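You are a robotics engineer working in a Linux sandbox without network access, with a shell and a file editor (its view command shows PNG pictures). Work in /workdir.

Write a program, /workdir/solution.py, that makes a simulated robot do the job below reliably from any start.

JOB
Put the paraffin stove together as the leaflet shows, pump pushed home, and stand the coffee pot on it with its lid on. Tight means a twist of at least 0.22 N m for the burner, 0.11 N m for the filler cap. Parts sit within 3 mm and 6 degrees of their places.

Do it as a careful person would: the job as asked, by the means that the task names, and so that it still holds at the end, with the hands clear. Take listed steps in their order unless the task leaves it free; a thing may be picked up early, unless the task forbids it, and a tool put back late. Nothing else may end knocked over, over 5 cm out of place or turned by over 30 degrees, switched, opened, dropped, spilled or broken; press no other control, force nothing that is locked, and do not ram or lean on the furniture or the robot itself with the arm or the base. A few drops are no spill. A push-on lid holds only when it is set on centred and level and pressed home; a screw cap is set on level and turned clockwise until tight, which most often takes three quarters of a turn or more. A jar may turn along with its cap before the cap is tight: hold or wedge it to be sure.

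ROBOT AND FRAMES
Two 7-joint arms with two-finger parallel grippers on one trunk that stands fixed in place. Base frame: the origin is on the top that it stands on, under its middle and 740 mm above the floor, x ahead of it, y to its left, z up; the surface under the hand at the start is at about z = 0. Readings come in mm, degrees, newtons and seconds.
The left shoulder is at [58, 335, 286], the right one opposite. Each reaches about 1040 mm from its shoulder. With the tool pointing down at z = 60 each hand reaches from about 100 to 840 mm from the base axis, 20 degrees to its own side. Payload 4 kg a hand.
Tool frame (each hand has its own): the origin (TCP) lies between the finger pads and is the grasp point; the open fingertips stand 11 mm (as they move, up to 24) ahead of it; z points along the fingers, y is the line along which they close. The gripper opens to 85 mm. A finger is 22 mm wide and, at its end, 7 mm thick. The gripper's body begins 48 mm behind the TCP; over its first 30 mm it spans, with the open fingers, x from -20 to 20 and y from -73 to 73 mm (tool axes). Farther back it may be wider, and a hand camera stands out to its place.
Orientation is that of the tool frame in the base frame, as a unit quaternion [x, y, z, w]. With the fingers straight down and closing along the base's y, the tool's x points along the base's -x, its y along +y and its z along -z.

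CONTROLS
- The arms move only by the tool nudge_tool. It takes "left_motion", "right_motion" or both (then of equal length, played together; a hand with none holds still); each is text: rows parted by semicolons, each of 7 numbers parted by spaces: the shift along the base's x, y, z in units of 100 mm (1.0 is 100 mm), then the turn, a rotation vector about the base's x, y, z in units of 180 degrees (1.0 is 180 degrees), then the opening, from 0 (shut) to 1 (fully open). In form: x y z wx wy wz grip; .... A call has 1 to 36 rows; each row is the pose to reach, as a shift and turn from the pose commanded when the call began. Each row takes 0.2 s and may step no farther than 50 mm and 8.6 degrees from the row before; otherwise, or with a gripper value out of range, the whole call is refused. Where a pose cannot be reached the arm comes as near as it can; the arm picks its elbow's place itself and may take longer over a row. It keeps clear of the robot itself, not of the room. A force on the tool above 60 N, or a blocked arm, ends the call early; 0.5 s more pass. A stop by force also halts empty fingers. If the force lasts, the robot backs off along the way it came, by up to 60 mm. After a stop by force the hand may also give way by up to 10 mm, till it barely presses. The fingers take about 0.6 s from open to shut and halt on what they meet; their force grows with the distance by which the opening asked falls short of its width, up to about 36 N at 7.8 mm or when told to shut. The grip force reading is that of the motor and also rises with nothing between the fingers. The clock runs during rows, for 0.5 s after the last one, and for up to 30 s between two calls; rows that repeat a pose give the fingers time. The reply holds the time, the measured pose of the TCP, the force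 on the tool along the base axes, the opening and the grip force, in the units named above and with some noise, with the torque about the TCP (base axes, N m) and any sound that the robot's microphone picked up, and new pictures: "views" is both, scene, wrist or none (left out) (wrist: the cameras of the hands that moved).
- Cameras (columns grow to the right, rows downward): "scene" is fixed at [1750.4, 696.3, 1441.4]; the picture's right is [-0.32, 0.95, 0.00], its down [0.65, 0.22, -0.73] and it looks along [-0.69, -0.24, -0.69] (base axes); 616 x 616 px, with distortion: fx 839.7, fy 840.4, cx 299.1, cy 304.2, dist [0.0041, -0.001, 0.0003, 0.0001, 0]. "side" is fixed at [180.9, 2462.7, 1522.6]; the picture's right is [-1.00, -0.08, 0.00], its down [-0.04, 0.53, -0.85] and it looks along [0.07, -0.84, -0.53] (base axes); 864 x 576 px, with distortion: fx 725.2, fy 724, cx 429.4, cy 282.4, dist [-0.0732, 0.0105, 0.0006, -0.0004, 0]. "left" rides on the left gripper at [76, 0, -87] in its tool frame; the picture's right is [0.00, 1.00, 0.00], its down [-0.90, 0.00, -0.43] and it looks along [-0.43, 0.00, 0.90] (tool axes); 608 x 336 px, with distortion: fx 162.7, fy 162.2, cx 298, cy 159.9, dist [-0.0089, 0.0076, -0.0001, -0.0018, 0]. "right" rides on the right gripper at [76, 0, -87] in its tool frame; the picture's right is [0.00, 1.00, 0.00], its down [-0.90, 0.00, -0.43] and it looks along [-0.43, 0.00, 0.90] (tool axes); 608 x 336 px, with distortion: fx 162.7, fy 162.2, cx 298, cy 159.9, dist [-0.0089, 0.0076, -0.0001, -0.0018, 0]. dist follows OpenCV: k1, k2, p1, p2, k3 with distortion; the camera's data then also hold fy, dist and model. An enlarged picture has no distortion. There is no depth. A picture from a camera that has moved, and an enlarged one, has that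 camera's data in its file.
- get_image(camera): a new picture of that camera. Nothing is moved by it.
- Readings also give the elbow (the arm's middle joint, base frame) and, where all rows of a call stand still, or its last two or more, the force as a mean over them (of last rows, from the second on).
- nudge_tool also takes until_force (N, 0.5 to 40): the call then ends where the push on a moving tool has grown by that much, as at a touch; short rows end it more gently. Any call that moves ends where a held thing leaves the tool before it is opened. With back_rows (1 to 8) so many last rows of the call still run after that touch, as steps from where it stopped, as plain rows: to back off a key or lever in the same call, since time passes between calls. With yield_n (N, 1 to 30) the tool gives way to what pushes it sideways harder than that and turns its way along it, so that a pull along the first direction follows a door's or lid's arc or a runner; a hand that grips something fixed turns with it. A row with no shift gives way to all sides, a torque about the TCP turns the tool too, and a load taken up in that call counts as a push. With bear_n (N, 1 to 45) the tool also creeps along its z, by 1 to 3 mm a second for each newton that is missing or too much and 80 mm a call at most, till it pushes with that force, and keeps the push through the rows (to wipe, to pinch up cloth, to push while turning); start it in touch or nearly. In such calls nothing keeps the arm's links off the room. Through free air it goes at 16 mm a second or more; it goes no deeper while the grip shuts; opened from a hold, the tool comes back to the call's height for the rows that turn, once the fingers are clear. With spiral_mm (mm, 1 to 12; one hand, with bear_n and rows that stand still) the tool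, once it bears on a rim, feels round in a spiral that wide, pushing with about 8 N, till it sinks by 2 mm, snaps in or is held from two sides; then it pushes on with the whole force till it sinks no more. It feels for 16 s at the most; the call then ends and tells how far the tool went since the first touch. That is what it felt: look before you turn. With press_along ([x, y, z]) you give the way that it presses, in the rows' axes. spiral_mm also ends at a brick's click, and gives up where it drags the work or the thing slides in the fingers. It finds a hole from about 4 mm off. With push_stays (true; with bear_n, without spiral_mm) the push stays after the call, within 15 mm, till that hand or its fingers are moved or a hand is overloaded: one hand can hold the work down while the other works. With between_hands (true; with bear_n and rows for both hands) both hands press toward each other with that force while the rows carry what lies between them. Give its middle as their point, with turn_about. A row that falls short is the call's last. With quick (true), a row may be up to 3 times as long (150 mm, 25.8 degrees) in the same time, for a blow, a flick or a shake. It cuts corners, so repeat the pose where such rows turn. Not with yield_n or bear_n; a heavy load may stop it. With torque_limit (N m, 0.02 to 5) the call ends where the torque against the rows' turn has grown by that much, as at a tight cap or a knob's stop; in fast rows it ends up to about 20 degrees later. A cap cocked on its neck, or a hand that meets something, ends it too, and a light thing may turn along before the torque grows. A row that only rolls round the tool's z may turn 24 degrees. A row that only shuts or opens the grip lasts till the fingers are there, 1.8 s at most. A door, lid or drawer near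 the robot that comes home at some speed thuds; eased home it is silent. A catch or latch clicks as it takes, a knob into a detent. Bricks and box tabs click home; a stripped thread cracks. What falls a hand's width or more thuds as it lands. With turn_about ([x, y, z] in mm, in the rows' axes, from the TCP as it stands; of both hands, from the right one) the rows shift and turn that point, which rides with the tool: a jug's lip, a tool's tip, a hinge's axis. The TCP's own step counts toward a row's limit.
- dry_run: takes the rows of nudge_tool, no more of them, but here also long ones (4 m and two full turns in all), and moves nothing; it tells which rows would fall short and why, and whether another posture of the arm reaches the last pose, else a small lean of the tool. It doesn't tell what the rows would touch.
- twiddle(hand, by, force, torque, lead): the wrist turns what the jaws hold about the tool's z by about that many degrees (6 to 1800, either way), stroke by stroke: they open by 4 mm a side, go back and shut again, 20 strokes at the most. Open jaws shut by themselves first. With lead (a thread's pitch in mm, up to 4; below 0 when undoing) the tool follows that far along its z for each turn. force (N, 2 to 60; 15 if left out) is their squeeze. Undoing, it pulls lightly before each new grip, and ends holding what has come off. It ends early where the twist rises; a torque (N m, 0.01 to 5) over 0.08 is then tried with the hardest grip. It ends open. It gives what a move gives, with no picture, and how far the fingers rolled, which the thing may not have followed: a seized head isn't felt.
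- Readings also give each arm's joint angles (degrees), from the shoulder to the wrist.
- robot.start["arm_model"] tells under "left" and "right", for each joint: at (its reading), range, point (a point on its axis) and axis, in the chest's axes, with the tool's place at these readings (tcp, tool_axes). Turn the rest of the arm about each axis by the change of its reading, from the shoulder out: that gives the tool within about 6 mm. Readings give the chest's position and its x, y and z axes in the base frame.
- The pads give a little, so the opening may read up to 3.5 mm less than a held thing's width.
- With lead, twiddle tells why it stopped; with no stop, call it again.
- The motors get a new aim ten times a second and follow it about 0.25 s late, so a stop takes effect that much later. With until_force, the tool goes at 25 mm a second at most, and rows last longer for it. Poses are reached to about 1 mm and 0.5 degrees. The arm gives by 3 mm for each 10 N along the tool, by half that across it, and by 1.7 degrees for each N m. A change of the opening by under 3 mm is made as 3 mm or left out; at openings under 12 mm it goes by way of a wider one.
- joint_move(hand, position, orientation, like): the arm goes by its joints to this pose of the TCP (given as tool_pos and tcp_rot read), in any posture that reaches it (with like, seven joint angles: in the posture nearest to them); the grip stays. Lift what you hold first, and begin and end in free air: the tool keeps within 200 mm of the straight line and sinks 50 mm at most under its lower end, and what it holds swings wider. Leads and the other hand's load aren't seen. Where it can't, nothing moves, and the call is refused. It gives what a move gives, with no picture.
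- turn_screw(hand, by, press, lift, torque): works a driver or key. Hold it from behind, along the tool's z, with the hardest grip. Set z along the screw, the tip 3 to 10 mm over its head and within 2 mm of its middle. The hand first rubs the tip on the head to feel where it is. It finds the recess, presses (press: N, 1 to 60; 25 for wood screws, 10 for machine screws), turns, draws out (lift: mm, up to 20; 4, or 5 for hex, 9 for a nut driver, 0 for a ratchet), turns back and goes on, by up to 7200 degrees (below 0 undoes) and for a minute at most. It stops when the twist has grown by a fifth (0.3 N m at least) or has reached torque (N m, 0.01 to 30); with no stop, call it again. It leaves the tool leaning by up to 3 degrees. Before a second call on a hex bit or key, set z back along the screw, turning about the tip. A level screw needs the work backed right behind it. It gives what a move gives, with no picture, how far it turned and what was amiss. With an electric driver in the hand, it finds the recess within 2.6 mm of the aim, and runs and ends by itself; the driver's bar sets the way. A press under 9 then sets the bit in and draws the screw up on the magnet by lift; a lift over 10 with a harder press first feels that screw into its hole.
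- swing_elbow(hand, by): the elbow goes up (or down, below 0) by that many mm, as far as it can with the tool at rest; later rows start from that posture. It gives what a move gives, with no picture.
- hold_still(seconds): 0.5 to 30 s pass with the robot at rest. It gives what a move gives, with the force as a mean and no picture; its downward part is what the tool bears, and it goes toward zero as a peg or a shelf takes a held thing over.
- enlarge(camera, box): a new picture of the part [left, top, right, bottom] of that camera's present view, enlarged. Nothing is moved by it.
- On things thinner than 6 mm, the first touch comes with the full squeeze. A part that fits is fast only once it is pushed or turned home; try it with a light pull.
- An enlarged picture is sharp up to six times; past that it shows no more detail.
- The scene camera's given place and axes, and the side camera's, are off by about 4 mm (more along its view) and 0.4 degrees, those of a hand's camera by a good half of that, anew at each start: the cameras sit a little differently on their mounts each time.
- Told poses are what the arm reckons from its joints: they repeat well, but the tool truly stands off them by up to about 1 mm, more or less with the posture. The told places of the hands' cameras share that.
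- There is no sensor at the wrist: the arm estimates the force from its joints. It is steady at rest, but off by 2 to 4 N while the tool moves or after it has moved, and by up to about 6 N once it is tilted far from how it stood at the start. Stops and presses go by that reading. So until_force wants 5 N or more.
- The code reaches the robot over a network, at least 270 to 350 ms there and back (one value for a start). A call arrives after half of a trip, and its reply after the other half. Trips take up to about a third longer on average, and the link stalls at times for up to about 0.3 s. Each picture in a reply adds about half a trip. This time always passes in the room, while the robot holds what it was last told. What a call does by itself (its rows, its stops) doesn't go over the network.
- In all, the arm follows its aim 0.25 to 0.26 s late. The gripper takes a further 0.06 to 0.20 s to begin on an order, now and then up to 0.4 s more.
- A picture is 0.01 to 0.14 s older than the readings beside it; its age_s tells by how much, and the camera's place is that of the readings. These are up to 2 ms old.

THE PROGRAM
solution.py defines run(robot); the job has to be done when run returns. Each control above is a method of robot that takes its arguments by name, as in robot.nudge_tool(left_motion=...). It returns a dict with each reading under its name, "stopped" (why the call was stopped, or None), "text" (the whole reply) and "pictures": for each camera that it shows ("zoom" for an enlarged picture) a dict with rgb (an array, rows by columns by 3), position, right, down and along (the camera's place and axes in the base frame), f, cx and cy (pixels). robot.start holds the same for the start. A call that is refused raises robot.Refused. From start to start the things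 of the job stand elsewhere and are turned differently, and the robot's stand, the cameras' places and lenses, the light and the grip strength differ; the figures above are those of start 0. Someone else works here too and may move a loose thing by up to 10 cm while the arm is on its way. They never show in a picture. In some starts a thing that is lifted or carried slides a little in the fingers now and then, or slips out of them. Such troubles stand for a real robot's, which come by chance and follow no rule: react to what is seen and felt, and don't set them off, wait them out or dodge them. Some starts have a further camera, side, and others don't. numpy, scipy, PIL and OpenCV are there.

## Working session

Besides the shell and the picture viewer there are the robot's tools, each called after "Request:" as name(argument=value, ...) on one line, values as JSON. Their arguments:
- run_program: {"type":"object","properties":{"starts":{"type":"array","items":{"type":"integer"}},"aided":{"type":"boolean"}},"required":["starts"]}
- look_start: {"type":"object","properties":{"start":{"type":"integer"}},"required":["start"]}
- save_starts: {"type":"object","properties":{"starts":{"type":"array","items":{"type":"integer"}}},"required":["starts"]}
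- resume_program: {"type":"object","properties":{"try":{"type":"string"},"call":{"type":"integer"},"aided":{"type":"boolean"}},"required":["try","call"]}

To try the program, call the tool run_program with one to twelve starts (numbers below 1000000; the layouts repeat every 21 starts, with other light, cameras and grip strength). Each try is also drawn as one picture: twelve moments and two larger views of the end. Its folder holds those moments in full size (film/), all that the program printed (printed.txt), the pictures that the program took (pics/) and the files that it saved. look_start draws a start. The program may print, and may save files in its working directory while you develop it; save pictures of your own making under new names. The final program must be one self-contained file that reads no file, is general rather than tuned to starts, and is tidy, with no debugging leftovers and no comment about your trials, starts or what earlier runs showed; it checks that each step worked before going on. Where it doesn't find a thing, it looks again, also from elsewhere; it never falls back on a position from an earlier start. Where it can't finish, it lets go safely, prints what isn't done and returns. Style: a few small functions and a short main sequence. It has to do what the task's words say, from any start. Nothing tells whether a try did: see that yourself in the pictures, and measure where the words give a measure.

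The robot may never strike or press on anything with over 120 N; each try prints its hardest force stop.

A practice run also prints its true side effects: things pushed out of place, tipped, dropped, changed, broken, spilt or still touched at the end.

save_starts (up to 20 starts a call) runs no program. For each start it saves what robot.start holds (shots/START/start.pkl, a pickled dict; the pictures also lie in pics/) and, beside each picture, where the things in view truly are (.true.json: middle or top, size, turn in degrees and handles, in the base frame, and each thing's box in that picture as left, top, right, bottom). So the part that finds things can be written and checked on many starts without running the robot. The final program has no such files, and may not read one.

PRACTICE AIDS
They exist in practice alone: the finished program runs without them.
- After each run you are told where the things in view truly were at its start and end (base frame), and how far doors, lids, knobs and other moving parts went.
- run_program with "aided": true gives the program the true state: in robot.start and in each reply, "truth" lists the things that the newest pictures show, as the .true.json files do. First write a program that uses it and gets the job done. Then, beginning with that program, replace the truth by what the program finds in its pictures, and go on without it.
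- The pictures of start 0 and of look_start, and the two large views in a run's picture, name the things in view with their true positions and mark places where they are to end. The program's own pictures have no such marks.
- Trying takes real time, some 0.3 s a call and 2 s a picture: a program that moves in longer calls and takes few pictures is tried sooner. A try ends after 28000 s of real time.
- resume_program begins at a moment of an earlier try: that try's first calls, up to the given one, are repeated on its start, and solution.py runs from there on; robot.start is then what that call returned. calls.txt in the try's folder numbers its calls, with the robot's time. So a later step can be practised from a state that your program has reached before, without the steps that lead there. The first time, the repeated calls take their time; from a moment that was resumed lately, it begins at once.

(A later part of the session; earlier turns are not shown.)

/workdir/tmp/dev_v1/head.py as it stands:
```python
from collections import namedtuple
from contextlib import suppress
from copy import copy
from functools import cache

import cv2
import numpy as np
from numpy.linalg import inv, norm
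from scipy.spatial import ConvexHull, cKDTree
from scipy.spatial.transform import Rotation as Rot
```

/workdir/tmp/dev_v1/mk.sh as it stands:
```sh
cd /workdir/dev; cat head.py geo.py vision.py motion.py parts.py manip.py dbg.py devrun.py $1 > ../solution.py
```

```bash
cd /workdir && wc dev/*.py && cat dev/mk.sh
```

```text
    21    102    917 dev/a1.py
    44    120   2282 dev/base0.py
    59    267   4595 dev/bundle.py
    57    190   3052 dev/dbg.py
    73    607   4707 dev/devrun.py
    44    146   2520 dev/e1.py
    49    323   2774 dev/e10.py
    24    155   1197 dev/e2.py
    26    143   1348 dev/e3.py
    44    334   2632 dev/e4.py
    28    213   1820 dev/e5.py
    22    141   1126 dev/e6.py
    36    198   1875 dev/e7.py
    27    214   1766 dev/e8.py
    15     99    873 dev/e9.py
     8     23    334 dev/ed.py
     6     18    309 dev/ed2.py
   189   1372  10639 dev/find.py
   183   1035   8004 dev/geo.py
    12     43    330 dev/head.py
     1      5    171 dev/lib.py
    95    740   5532 dev/look.py
    90    397   3515 dev/main.py
   266   1430  11550 dev/manip.py
    96    372   5471 dev/mock.py
    12     42    616 dev/mont.py
   392   2731  21321 dev/motion.py
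     1      0      1 dev/none.py
    25     84   2679 dev/par.py
   136    945   7040 dev/parts.py
   274   1952  15032 dev/plan.py
    18     69   1043 dev/rv.py
    18     79    854 dev/stack.py
     8     21    391 dev/sv.py
    25     98   1497 dev/truth.py
   190   1416  10681 dev/vision.py
    30    204   1822 dev/x.py
  2644  16328 142316 total
cd /workdir/dev; for f in head geo vision motion parts look find plan manip main; do cat $f.py; echo; echo; done > ../solution.py; cat dbg.py devrun.py $1 >> ../solution.py
```

```bash
cd /workdir && cat dev/head.py dev/geo.py dev/motion.py
```

```text
from collections import namedtuple
from contextlib import suppress
from copy import copy
from functools import cache, cached_property
from itertools import compress

import cv2
import numpy as np
from numpy.linalg import inv, norm
from scipy.spatial import ConvexHull, cKDTree
from scipy.spatial.transform import Rotation as Rot

# ---------------------------------------------------------------- geometry

X, Y, Z = np.eye(3)


def unit(v):
    return v / (np.linalg.norm(v, axis=-1, keepdims=True) + 1e-12)


def frame(p=(0, 0, 0), R=np.eye(3)):
    T = np.eye(4)
    T[:3, :3], T[:3, 3] = R, p
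    return T


def shift(x=0, y=0, z=0):
    return frame((x, y, z))


def turn(axis, degrees):
    return frame(R=Rot.from_rotvec(unit(np.asarray(axis, float)) * np.radians(degrees)).as_matrix())


def apply(T, points):
    return np.asarray(points, float) @ T[:3, :3].T + T[:3, 3]


def grid(x=0, y=0, z=0, step=2):
    """Shifts in those steps, up to those distances either way."""
    axes = [np.arange(-(reach // step), reach // step + 1) * step for reach in (x, y, z)]
    return np.array([frame(p) for p in np.stack(np.meshgrid(*axes), -1).reshape(-1, 3)])


def turns(axis, reach, step):
    """Turns in those steps, up to that angle either way."""
    return np.array([turn(axis, angle) for angle in np.arange(-(reach // step), reach // step + 1) * step])


def product(A, B):
    """Each pose of A followed by each of B."""
    return (A[:, None] @ B).reshape(-1, 4, 4)


def exact(T):
    """The pose in full precision, with its axes made square."""
    return frame(T[:3, 3], Rot.from_matrix(T[:3, :3]).as_matrix())


def twisted(T, v):
    """T after a small shift v[:3] and turn v[3:] (radians) in its own axes."""
    return T @ frame(v[:3], Rot.from_rotvec(v[3:]).as_matrix())


def between(A, B, fraction):
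    swing = Rot.from_matrix(B[:3, :3] @ A[:3, :3].T).as_rotvec()
    return frame(A[:3, 3] + fraction * (B[:3, 3] - A[:3, 3]), Rot.from_rotvec(fraction * swing).as_matrix() @ A[:3, :3])


def apart(A, B):
    """Distance (mm) and angle (degrees) between two poses."""
    return norm(A[:3, 3] - B[:3, 3]), np.degrees(Rot.from_matrix(A[:3, :3].T @ B[:3, :3]).magnitude())


def tilt(T):
    """Degrees by which the z axis of a pose (or of each of an array of poses) is off the vertical."""
    return np.degrees(np.arccos(np.minimum(1, np.abs(T[..., 2, 2]))))


def lathe(*profile, n=32):
    """Corners of a round body from its (radius, height) pairs."""
    a = np.arange(n) * 2 * np.pi / n
    return np.vstack([np.c_[r * np.cos(a), r * np.sin(a), np.full(n, z)] for r, z in profile])


def box(x0, x1, y0, y1, z0, z1):
    return np.array([(x, y, z) for x in (x0, x1) for y in (y0, y1) for z in (z0, z1)], float)


def plate(outline, thickness):
    return np.array([(x, y, z) for x, z in outline for y in (-thickness / 2, thickness / 2)], float)


def rod(a, b, r0, r1=None):
    a, b = np.asarray(a, float), np.asarray(b, float)
    R = Rot.align_vectors([b - a], [Z])[0].as_matrix()
    return apply(frame(a, R), lathe((r0, 0), (r1 or r0, np.linalg.norm(b - a)), n=12))


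def oblong(x0, x1, y0, y1, z):
    return np.array([(x0, y0, z), (x1, y0, z), (x1, y1, z), (x0, y1, z)], float)


def surface_points(a, b, c):
    n = int(max(norm(b - a), norm(c - a), norm(c - b)) / 4) + 1
    i, j = np.triu_indices(n + 1)
    return a + np.outer(i / n, b - a) + np.outer(1 - j / n, c - a)


def thinned(points, cell):
    return points[np.unique(np.floor(points / cell), axis=0, return_index=True)[1]]


class Shape:
    """A thing made of convex pieces; loops are further edges on upward faces (holes, rims)."""

    def __init__(self, pieces, loops=(), step=1.5, symmetric=False):
        self.pieces, self.loops, self.planes, edges = list(pieces), list(loops), [], []
        for corners in pieces:
            hull = ConvexHull(corners)
            self.planes.append(np.unique(hull.equations.round(4), axis=0))
            normals = hull.equations[:, :3]
            for i, (face, others) in enumerate(zip(hull.simplices, hull.neighbors)):
                for k, j in enumerate(others):
                    if j > i and normals[i] @ normals[j] < 0.9999:
                        edges.append((*corners[np.delete(face, k)], normals[i], normals[j]))
        for loop in loops:
            up = unit(np.cross(loop, np.roll(loop, -1, 0)).sum(0))
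            edges += [(a, b, up, 0 * up) for a, b in zip(loop, np.roll(loop, -1, 0))]
        a, b, n1, n2 = np.array(edges).transpose(1, 0, 2)
        length = np.linalg.norm(b - a, axis=1)
        count = np.maximum(1, np.rint(length / step)).astype(int)
        of = np.repeat(np.arange(len(a)), count)
        along = np.concatenate([(np.arange(c) + 0.5) / c for c in count])[:, None]
        self.points, self.tangents = a[of] + along * (b - a)[of], unit(b - a)[of]
        self.n1, self.n2, self.length = n1[of], n2[of], (length / count)[of]
        self.crease = (self.n1 * self.n2).sum(1) < 0.6
        self.corners = np.vstack(pieces)
        low, high = self.corners.min(0), self.corners.max(0)
        self.middle, self.radius, self.symmetric, self.samples = (low + high) / 2, norm(high - low) / 2, symmetric, {}
        self.flip = frame(self.middle) @ turn(X, 180) @ frame(-self.middle)
        self.marks = np.array([low, high, low * [1, 0, 0] + high * [0, 1, 1]])
        if symmetric:
            self.marks = self.middle + np.outer([-0.7, 0.7], self.radius * Z)

    @cached_property
    def skin(self):
        """Points all over the surface."""
        return thinned(np.vstack([surface_points(*piece[face]) for piece in self.pieces for face in ConvexHull(piece).simplices]), 4)

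    def joined(self, other, *poses):
        """This shape together with another one in each of the poses."""
        return Shape(self.pieces + [apply(pose, piece) for pose in poses for piece in other.pieces],
                     self.loops + [apply(pose, loop) for pose in poses for loop in other.loops])

    def hides(self, eye, points):
        """Which points lie behind or within the shape, seen from the eye (all in its own frame)."""
        hidden = np.zeros(len(points), bool)
        for planes in self.planes:
            start = planes[:, :3] @ eye + planes[:, 3] + 0.15
            rate = (points - eye) @ planes[:, :3].T
            t = -start / np.where(np.abs(rate) < 1e-9, 1e-9, rate)
            enter = np.where(rate <= -1e-9, t, 0).max(1)
            hidden |= enter < np.minimum(1, np.where(rate > -1e-9, t, 1).min(1))
        return hidden

    def edges(self, eye):
        """Indices of the edge points that the eye sees, and which of them are on an outline."""
        ray = unit(eye - self.points)
        f1, f2 = (ray * self.n1).sum(1), (ray * self.n2).sum(1)
        outline = f1 * f2 < 0
        index = np.flatnonzero(outline | (self.crease & (np.maximum(f1, f2) > 0.1)))
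        index = index[~self.hides(eye, self.points[index])]
        return index, outline[index]

    def sample(self, key, eye, count):
        """Indices of that many points spread over the edges that the eye sees; they are kept for eyes of the same key."""
        if (key, count) not in self.samples:
            index, outline = self.edges(eye)
            weight = np.cumsum(self.length[index] * np.where(outline, 1, 0.5))
            self.samples[key, count] = index[np.searchsorted(weight, (np.arange(count) + 0.5) / count * weight[-1])]
        return self.samples[key, count]

    def lying(self, tip):
        """Its pose on a table when it is tipped by that rotation vector (degrees)."""
        return shift(z=max(0, -apply(turn(tip, norm(tip)), self.corners)[:, 2].min())) @ turn(tip, norm(tip))

    def grounded(self, pose):
        """The pose laid exactly on the table, where the side under the tipped shape's middle very nearly lies on it."""
        sides, middle = ConvexHull(apply(pose, self.corners)).equations, frame(apply(pose, self.middle))
        lowest = sides[(sides[:, 2] / (sides @ middle[:, 3])).argmax(), :3]
        level = middle @ frame(R=Rot.align_vectors([-Z], [lowest])[0].as_matrix()) @ inv(middle) @ pose
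        level = shift(z=-min(level[2, 3], apply(level, self.corners)[:, 2].min())) @ level
        return level if tilt(pose) > 0.01 and lowest[2] < -0.99 and abs((level - pose)[2] @ [*self.middle, 1]) < 2.5 else pose
# ---------------------------------------------------------------- the arms

DOWN = frame(R=np.diag([-1.0, 1, -1]))
FULL = 85.0
JOINT_LIMITS = np.array([(-173, 173), (-124, 124), (-173, 173), (12, 144), (-173, 173), (-116, 116), (-173, 173)])
LINK_ROOM = 68


class Failed(Exception):
    """A step could not be done."""


def fingertip(opening):
    """How far the fingertips stand ahead of the TCP."""
    return np.sqrt(57.15 ** 2 - (opening / 2 - 5.5) ** 2) - 32.85


def hand_spheres(opening):
    """The gripper, its camera and the wrist as rows of x, y, z, radius in the tool frame."""
    tip, y = fingertip(opening), opening / 2
    finger = [(x, y + 3.5, tip - z, 3.5) for x in (-8, 0, 8) for z in (3, 11, 19)]
    finger += [(x, y + r, tip - z, r) for x in (-4, 4) for z, r in ((28, 8), (38, 10), (52, 13))]
    finger += [(0, 0.6 * y + 27, -48, 14), (0, 27, -65, 20), (0, 53, -68, 20), (0, 40, -92, 26)]
    finger += [(78, 12, -99, 20), (78, 34, -99, 20)]
    body = [(0, 0, -68, 22), (0, 0, -112, 42), (50, 0, -120, 28), (0, 0, -165, 62)]
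    body += [(0, 0, z, 48) for z in (-220, -265, -310)]
    return np.array(finger + [(x, -y, z, r) for x, y, z, r in finger] + body, float)


@cache
def finger_shape(opening):
    """The fingers and the palm, as far as they block the hand's camera."""
    tip, y = fingertip(opening), opening / 2
    finger = np.vstack([box(-11.5, 11.5, y - 0.5, y + 8, tip - 1, tip + 0.5), box(-14, 14, y - 0.5, y + 14, tip - 38, tip - 20)])
    link = np.vstack([box(-13, 13, y + 1, y + 24, tip - 50, tip - 39), box(-15, 15, 14, 66, -84, -72)])
    mirror = np.array([1, -1, 1])
    return Shape([finger, finger * mirror, link, link * mirror, box(-21, 21, -40, 40, -90, -54)], step=50)


def ball_points(spheres):
    a = np.arange(60)
    z = 1 - (2 * a + 1) / 60
    ball = np.c_[np.sqrt(1 - z * z) * np.cos(2.4 * a), np.sqrt(1 - z * z) * np.sin(2.4 * a), z]
    return (spheres[:, None, :3] + spheres[:, None, 3:] * ball).reshape(-1, 3)


def chain(a, b, radius, count):
    return np.c_[np.linspace(a, b, count), np.full(count, radius)]


def beyond(value, start, scale):
    return np.maximum(0, value - start) / scale


class Arm:
    """The geometry of one arm. A posture is a row of seven joint angles, signed alike for both arms;
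    planned postures keep the elbow straight above the line from the shoulder to the wrist."""

    def __init__(self, cell, side):
        model = cell.reading["arm_model"][side]
        points = np.array([*model["point"], model["tcp"]]) + cell.reading["chest position"]
        self.cell, self.side, self.shoulder = cell, side, np.r_[points[0, :2], points[1, 2]]
        self.upper, self.fore, self.length = norm(np.diff(points[[1, 3, 5, 7]], axis=0), axis=1)
        self.outward = np.sign(self.shoulder[1])
        self.signs = np.where([1, 0, 1, 0, 1, 0, 1], self.outward, 1) * [-1, 1, 1, 1, 1, 1, 1]
        self.held, self.in_hand, self.as_taken, self.width = None, None, None, 0
        self.trail, self.snags = [], []

    def read(self, name):
        return np.array(self.cell.reading[f"{self.side}_{name}"], float)

    @property
    def pose(self):
        return frame(self.read("tool_pos"), Rot.from_quat(self.read("tcp_rot")).as_matrix())

    @property
    def posture(self):
        return self.read("joint angles") * self.signs

    @property
    def opening(self):
        return min(FULL, float(self.read("opening")))

    @property
    def other(self):
        return next(hand for hand in self.cell.hands if hand is not self)

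    def forward(self, postures):
        """Elbow, wrist and tool pose for each posture."""
        upper = Rot.from_euler("ZYZ", postures[:, :3], degrees=True)
        fore = upper * Rot.from_euler("YZ", postures[:, 3:5], degrees=True)
        tool = fore * Rot.from_euler("YZ", postures[:, 5:] + [0, 180], degrees=True)
        elbow = self.shoulder + self.upper * upper.apply(Z)
        wrist = elbow + self.fore * fore.apply(Z)
        poses = np.tile(np.eye(4), (len(postures), 1, 1))
        poses[:, :3, :3], poses[:, :3, 3] = tool.as_matrix(), wrist + self.length * tool.apply(Z)
        return elbow, wrist, poses

    def inverse(self, poses):
        """The posture for each tool pose; it lies outside the joint limits where the pose is out of reach."""
        x, y, z = (poses[:, :3, 3] - self.length * poses[:, :3, 2] - self.shoulder).T
        bend = np.arccos(np.clip((x * x + y * y + z * z - self.upper ** 2 - self.fore ** 2) / (2 * self.upper * self.fore), -1, 1))
        lift = np.arctan2(np.hypot(x, y), z) - np.arctan2(self.fore * np.sin(bend), self.upper + self.fore * np.cos(bend))
        bearing = np.arctan2(y, x)
        M = Rot.from_euler("ZY", np.c_[bearing, lift + bend]).as_matrix().transpose(0, 2, 1) @ poses[:, :3, :3]
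        side = np.where(M[:, 0, 2] < -0.4 * np.abs(M[:, 1, 2]), -1, 1)
        roll, spin = np.arctan2(side * M[:, 1, 2], side * M[:, 0, 2]), np.arctan2(-side * M[:, 2, 1], side * M[:, 2, 0])
        return np.degrees(np.c_[bearing, lift, 0 * lift, bend, roll, side * np.arccos(np.clip(M[:, 2, 2], -1, 1)), spin])

    def strain(self, postures):
        """How awkward each posture is; infinite where it can't be taken or the arm has twice failed to take it."""
        bearing, _, _, bend, _, wrist, spin = np.abs(postures).T
        strain = (beyond(-bend, -45, 15) + beyond(bend, 128, 8) + beyond(-wrist, -28, 10) + beyond(wrist, 102, 8)
                  + beyond(spin, 125, 30) + beyond(bearing, 100, 25))
        excess = np.maximum(JOINT_LIMITS[:, 0] - postures, postures - JOINT_LIMITS[:, 1]).max(1)
        snags = sum(np.abs(postures - snag).max(1) < 8 for snag in self.snags)
        return np.where((excess < 0) & (snags < 2), strain + beyond(excess, -8, 1.5) + 6 * snags, np.inf)

    def snagged(self, goal, what):
        self.snags.append(self.inverse(goal[None])[0])
        return Failed(f"the {self.side} hand {what}")

    def spheres(self, postures, opening, load=False):
        """The hand, (with load) what it holds, and the arm, as spheres in the base frame for each posture."""
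        local = hand_spheres(opening)
        if load and self.held:
            skin = thinned(apply(self.in_hand, self.held.shape.skin), 14)
            local = np.vstack([local, np.c_[skin, np.full(len(skin), 5)]])
        elbow, wrist, poses = self.forward(postures)
        arm = [wrist + f * (elbow - wrist) for f in (0.2, 0.4, 0.6, 0.8, 1)]
        arm += [elbow + f * (self.shoulder - elbow) for f in (0.15, 0.3, 0.45, 0.6)]
        centres = local[:, :3] @ poses[:, :3, :3].transpose(0, 2, 1) + poses[:, None, :3, 3]
        return np.concatenate([centres, np.stack(arm, 1)], 1), np.r_[local[:, 3], np.full(len(arm), 52)]

    def body_points(self, *tools):
        """Points round the arm as it stands now, or with its tool in each of the given poses."""
        centres, radii = self.spheres(self.inverse(np.array(tools)) if tools else self.posture[None], self.opening, True)
        radii = np.where(radii > 45, LINK_ROOM, radii)
        return ball_points(np.vstack([part for c in centres for part in (np.c_[c, radii], chain(c[-1], self.shoulder, LINK_ROOM, 5))]))

    def outline(self):
        """The arm's links, as far as they block a view."""
        (elbow,), (wrist,), (pose,) = self.forward(self.posture[None])
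        joints = [self.shoulder * [1, 1, 0], self.shoulder, elbow, wrist, apply(pose, -130 * Z)]
        return Shape([rod(a, b, 48) for a, b in zip(joints, joints[1:])], step=500)

    def clearance(self, postures, obstacles, opening=None, load=False):
        """The least gap (mm, up to 40) to the obstacles and the wall in each posture; below 0 where it meets the table."""
        centres, radii = self.spheres(postures, self.opening if opening is None else opening, load)
        gaps = np.empty(centres.shape[:2])
        for group in (radii < 15, radii >= 15):
            gaps[:, group] = obstacles.query(centres[:, group], distance_upper_bound=radii[group].max() + 40)[0]
        if self.cell.wall is not None:
            gaps = np.minimum(gaps, self.cell.wall[2] - centres[..., :2] @ self.cell.wall[:2])
        height = centres[..., 2] - radii
        gaps = np.minimum(gaps - radii, np.where(radii > 4, height, np.where(height < 0.5, -1, 40)))
        return np.minimum(gaps.min(1), 40)

    def raised(self, posture, height):
        """The posture with the tool at least this high, as far as the arm allows."""
        _, (wrist,), (pose,) = self.forward(posture[None])
        x, y, z = wrist - self.shoulder
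        z = min(620, z + max(0, height - pose[2, 3]))
        scale = min(1, np.sqrt(max((self.upper + self.fore - 25) ** 2 - z * z, 1)) / np.hypot(x, y))
        result = self.inverse((frame(self.shoulder + [scale * x, scale * y, z] - wrist) @ pose)[None])[0]
        if np.abs(result - posture)[[4, 6]].max() > 100:
            result[4:] = posture[4:]
        return np.clip(result, *JOINT_LIMITS.T)

    def route(self, goal):
        """Postures along a clear way from the present one to the goal, or None."""
        obstacles = self.cell.obstacles(extra=self.other.body_points())
        start, ends = self.posture, np.array([self.posture, goal])
        at_ends, places = self.clearance(ends, obstacles, load=True), self.forward(ends)[2][:, :3, 3]

        def clear(corners, wanted=12):
            postures = sweep(corners, [2, 2, 2, 2, 3.5, 3.5, 8])
            from_ends = norm(self.forward(postures)[2][:, None, :3, 3] - places, axis=2)
            near_ends = (at_ends - 1 - (wanted < 20) * at_ends.clip(0) / 3 + wanted * from_ends / 200).min(1)
            return (self.clearance(postures, obstacles, load=True) >= np.minimum(wanted, near_ends)).all()

        ways = [[start, goal]] + [[start, self.raised(start, z), self.raised(goal, z), goal] for z in (160, 230, 300, 370, 440, 520)]
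        return next((way for wanted in (30, 15) for way in ways if clear(way, wanted)), None) or explore(start, goal, self.trail[:-9:-1], clear)


def sweep(corners, steps):
    """Postures along straight lines between the given ones, no further apart than the steps."""
    lines = [np.linspace(a, b, int(np.abs((b - a) / steps).max()) + 2)[1:] for a, b in zip(corners, corners[1:])]
    return np.vstack([corners[0], *lines])


def explore(start, goal, trail, clear):
    """A way between two postures, or None: trees of random steps grow from the goal and from the trail that led to the start."""
    trees, random, weights = ([[start]], [[goal]]), np.random.default_rng(0), [1, 1, 0, 1, 0.5, 0.5, 0.2]
    for posture in trail:
        if clear([trees[0][-1][-1], posture]):
            trees[0].append(trees[0][-1] + [posture])
    for i in range(1500):
        tree, other = trees[i % 2], trees[1 - i % 2]
        aim = random.uniform((-120, -30, 0, 30, -80, 15, -160), (120, 60, 0, 135, 80, 110, 160))
        if i % 4 > 1:
            aim = np.clip(random.normal(tree[random.integers(len(tree))][-1], (25, 15, 0, 15, 25, 25, 40)), *0.97 * JOINT_LIMITS.T)
        branch = min(tree, key=lambda way: norm((way[-1] - aim) * weights))
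        tip = branch[-1] + (aim - branch[-1]) * min(1, random.uniform(5, 50) / norm((aim - branch[-1]) * weights))
        if clear([branch[-1], tip]):
            tree.append(branch + [tip])
            nearest = min(other, key=lambda way: norm((way[-1] - tip) * weights))
            if clear([tip, nearest[-1]]):
                return shortened((branch + [tip] + nearest[::-1])[::-1 if i % 2 else 1], clear)
    return None


def shortened(way, clear):
    """The way without the corners that can be cut."""
    if len(way) < 3:
        return way
    return way[:1] + shortened(way[next((k for k in range(len(way) - 1, 1, -1) if clear([way[0], way[k]])), 1):], clear)


class Hand(Arm):
    """An arm's moves, its gripper and its camera. Its duty (parked, watching, holding) lasts until it moves."""

    def __init__(self, cell, side):
        super().__init__(cell, side)
        picture = cell.reading["pictures"][side]
        self.mount, self.duty, self.aim, self.grip = np.eye(4), None, self.pose, FULL
        self.camera = inv(self.pose) @ View(picture, self.mount).told
        self.f, self.centre, self.size = picture["f"], np.array([picture["cx"], picture["cy"]]), np.array(picture["rgb"].shape[1::-1])

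    def command(self, control, **arguments):
        """Any call that moves this hand. Gives why it was stopped, or None."""
        stopped = self.cell.call(control, **arguments)["stopped"]
        self.duty, self.aim = None, self.pose
        if self.held:
            self.held.pose = self.pose @ self.in_hand
            if self.opening < max(0.5 * self.width, self.width - 8):
                thing, self.held = self.held, None
                raise thing.fell(self.cell.obstacles(thing))
        return stopped

    def hold(self, thing, grasp):
        """Notes what the fingers have shut on."""
        self.held, self.in_hand, self.as_taken, self.width = thing, inv(self.pose) @ thing.pose, inv(grasp.pose), self.opening

    def play(self, poses, **options):
        """One call of rows. Gives why it was stopped, or None."""
        here = self.aim
        rows = [(*(T[:3, 3] - here[:3, 3]) / 100, *Rot.from_matrix(T[:3, :3] @ here[:3, :3].T).as_rotvec() / np.pi, self.grip / FULL) for T in poses]
        options[f"{self.side}_motion"] = "; ".join(" ".join(f"{v:.5f}" for v in row) for row in rows)
        stopped = self.command("nudge_tool", **options)
        if not stopped and "bear_n" not in options:
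            self.aim = poses[-1]
        return stopped

    def move(self, goal, step=30, **options):
        """A straight move, with rows of about that many mm. Gives why it was stopped, or None."""
        distance, angle = apart(self.aim, goal)
        count = min(36, int(max(distance / step, angle / 6)) + 1)
        return self.play([between(self.aim, goal, (i + 1) / count) for i in range(count)], **options)

    def settle(self, goal, step=30):
        """A straight move in free air."""
        for _ in range(3):
            if self.move(goal, step):
                raise self.snagged(goal, "was stopped on its way")
            distance, angle = apart(self.pose, goal)
            if distance < 1.2 and angle < 0.8:
                return
            self.aim = self.pose
        if distance > 3 or angle > 2:
            raise self.snagged(goal, "didn't get where it should")

    def swing(self, start, goal, splits=3):
        """A move by the joints; where the robot refuses it, two shorter ones. Gives whether it got there."""
        (pose,), middle = self.forward(goal[None])[2], (start + goal) / 2
        try:
            stopped = self.command("joint_move", hand=self.side, position=pose[:3, 3].tolist(), like=(goal * self.signs).tolist(),
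                                   orientation=Rot.from_matrix(pose[:3, :3]).as_quat().tolist())
        except self.cell.robot.Refused:
            log("   refused", start.round(), goal.round())  # dev
            return splits > 0 and self.swing(start, middle, splits - 1) and self.swing(middle, goal, splits - 1)
        if stopped:
            raise self.snagged(pose, "was stopped on its way")
        self.aim = pose
        return True

    def take_posture(self, goal):
        """Goes to a posture by a clear way. Gives whether it got there."""
        way = self.route(goal)
        if way is None:
            return False
        corners = way[:1] + [after for before, after in zip(way, way[1:]) if np.abs(after - before).max() > 0.3]
        postures = sweep(corners, [50, 40, 60, 50, 70, 60, 170])
        self.trail += corners
        return all(self.swing(*pair) for pair in zip(postures, postures[1:]))

    def travel(self, goal):
        if not self.take_posture(self.inverse(goal[None])[0]):
            raise self.snagged(goal, "found no clear way")

        if opening != self.grip:
            self.grip = opening
            self.play([self.aim])

    def park(self, insist=True):
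        """Takes the hand high up and outward, as far aside as the wall allows; the other one first, if need be."""
        if self.duty == "parked":
            return
        bearings = range(0 if self.cell.wall is None else 60, -31, -15)
        postures = np.array([(self.outward * bearing, -5, 0, 60, 0, 105, 0) for bearing in bearings], float)
        roomy = self.clearance(postures, self.cell.obstacles(), FULL, load=True) >= 39
        if any(self.take_posture(posture) for posture in postures[roomy][:2]):
            self.duty = "parked"
        elif insist:
            self.other.park(False)
            self.park(False)
        else:
            raise Failed(f"the {self.side} arm found no way aside")

    def picture(self, middle=0, part=1):
        """That part of the camera's picture (by its width) round a pixel."""
        half = self.size / 2 * np.clip(part, 1 / 6, 1)
        middle = np.clip(middle, half, self.size - half)
        reply = self.cell.call("enlarge", camera=self.side, box=[int(v) for v in (*(middle - half), *(middle + half))])
        view = View(reply["pictures"]["zoom"], self.mount)
        for hand in self.cell.hands:
            fingers = finger_shape(round(hand.opening))
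            view.blockers += [(fingers, hand.pose), (hand.outline(), np.eye(4))]
            view.overlooked += [apply(hand.pose, piece) for piece in fingers.pieces if hand is self]
        return view

    def pixels_of(self, points):
        """Where the points lie in the camera's picture, and the pixels to a mm there."""
        local = apply(inv(self.pose @ self.camera @ self.mount), points)
        scale = self.f / np.maximum(local[:, 2:], 30)
        return self.centre + scale * local[:, :2], scale

    def zoom(self, points, margin=8):
        """An enlarged picture that holds the points, with a margin in mm."""
        pixels, scale = self.pixels_of(points)
        low, high = (pixels - margin * scale).min(0), (pixels + margin * scale).max(0)
        return self.picture((low + high) / 2, ((high - low) / self.size).max())

    def mosaic(self, points):
        """Pictures with about one pixel to a mm that hold as many of the points as are in view."""
        pixels, scale = self.pixels_of(points)
        pixels, part = pixels[((pixels > 0) & (pixels < self.size * [1, 0.75])).all(1)], np.clip(np.median(scale), 1 / 6, 1)
        tiles, counts = np.unique((pixels - pixels.min(0)) // (part * self.size), axis=0, return_counts=True)
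        return [self.picture(pixels.min(0) + (tile + 0.5) * part * self.size, part) for tile in tiles[counts > counts.max() / 5]]

    def go_see(self, point, distance, slant, seen=(), ignored=(), across=0 * X, busy=None):
        """Points the camera at a point from about slant degrees off the vertical, unlike the views already seen and
        square to the direction across. It keeps out of the other arm's way, or of the points that are busy."""
        aims = apply(self.camera, np.outer([distance, 1.5 * distance], unit(np.array([0, -0.28, 1]))))
        poses = product(frame(point) @ product(SPINS, turns(Y, 60, 10)), np.array([turn(Y, -5) @ DOWN @ frame(-aim) for aim in aims]))
        postures, cameras = self.inverse(poses), poses @ self.camera
        rays = unit(cameras[:, :3, 3] - point)
        cost = self.strain(postures) + np.abs(np.degrees(np.arccos(rays[:, 2])) - slant) / 12 + tilt(poses) / 60
        cost += np.abs(postures - self.posture).max(1) / 200 + 8 * (rays @ across) ** 2 + np.resize([0, 2], len(poses))
        for view in seen:
            cost += np.maximum(0, 2 * cameras[:, :3, 0] @ view.told[:3, 0]) + 3 * np.exp((rays @ unit(view.told[:3, 3] - point) - 1) / 0.1)
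        arm = self.other.body_points()
        sight = point + rays[:, None] * np.arange(35, distance, 10)[:, None]
        cost += 6 * (self.cell.obstacles(*ignored, extra=arm).query(sight, distance_upper_bound=20)[0].min(1) < 14)
        cost[self.clearance(postures, self.cell.obstacles(extra=arm if busy is None else busy), load=True) < 25] = np.inf
        return any(self.take_posture(postures[i]) for i in np.argsort(cost)[:4] if np.isfinite(cost[i]))


class Cell:
    """The robot's latest readings and what is known of the things around it."""

    def __init__(self, robot):
        self.robot, self.reading = robot, dict(robot.start)
        self.things, self.table, self.wall = [], None, None
        self.hands = [Hand(self, side) for side in ("left", "right")]
        trunk = [chain((0, 0, 20), (0, 0, 100), 55, 4), chain((-40, 0, 110), (50, 0, 110), 35, 4), chain((0, 0, 100), (-100, 0, 820), 30, 30)]
        trunk += [chain(hand.shoulder * [1, 1, 0], hand.shoulder, LINK_ROOM, 12) for hand in self.hands]
        self.trunk = ball_points(np.vstack(trunk))

    def call(self, control, **arguments):
        reply = getattr(self.robot, control)(**arguments)
        self.reading.update(reply)
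        return reply

    def the(self, kind):
        return next(thing for thing in self.things if thing.kind == kind)

    def obstacles(self, *ignored, extra=None):
        ignored += tuple(hand.held for hand in self.hands)
        clouds = [thing.skin for thing in self.things if thing not in ignored]
        return cKDTree(np.vstack([self.trunk, *clouds] + ([] if extra is None else [extra])))
```

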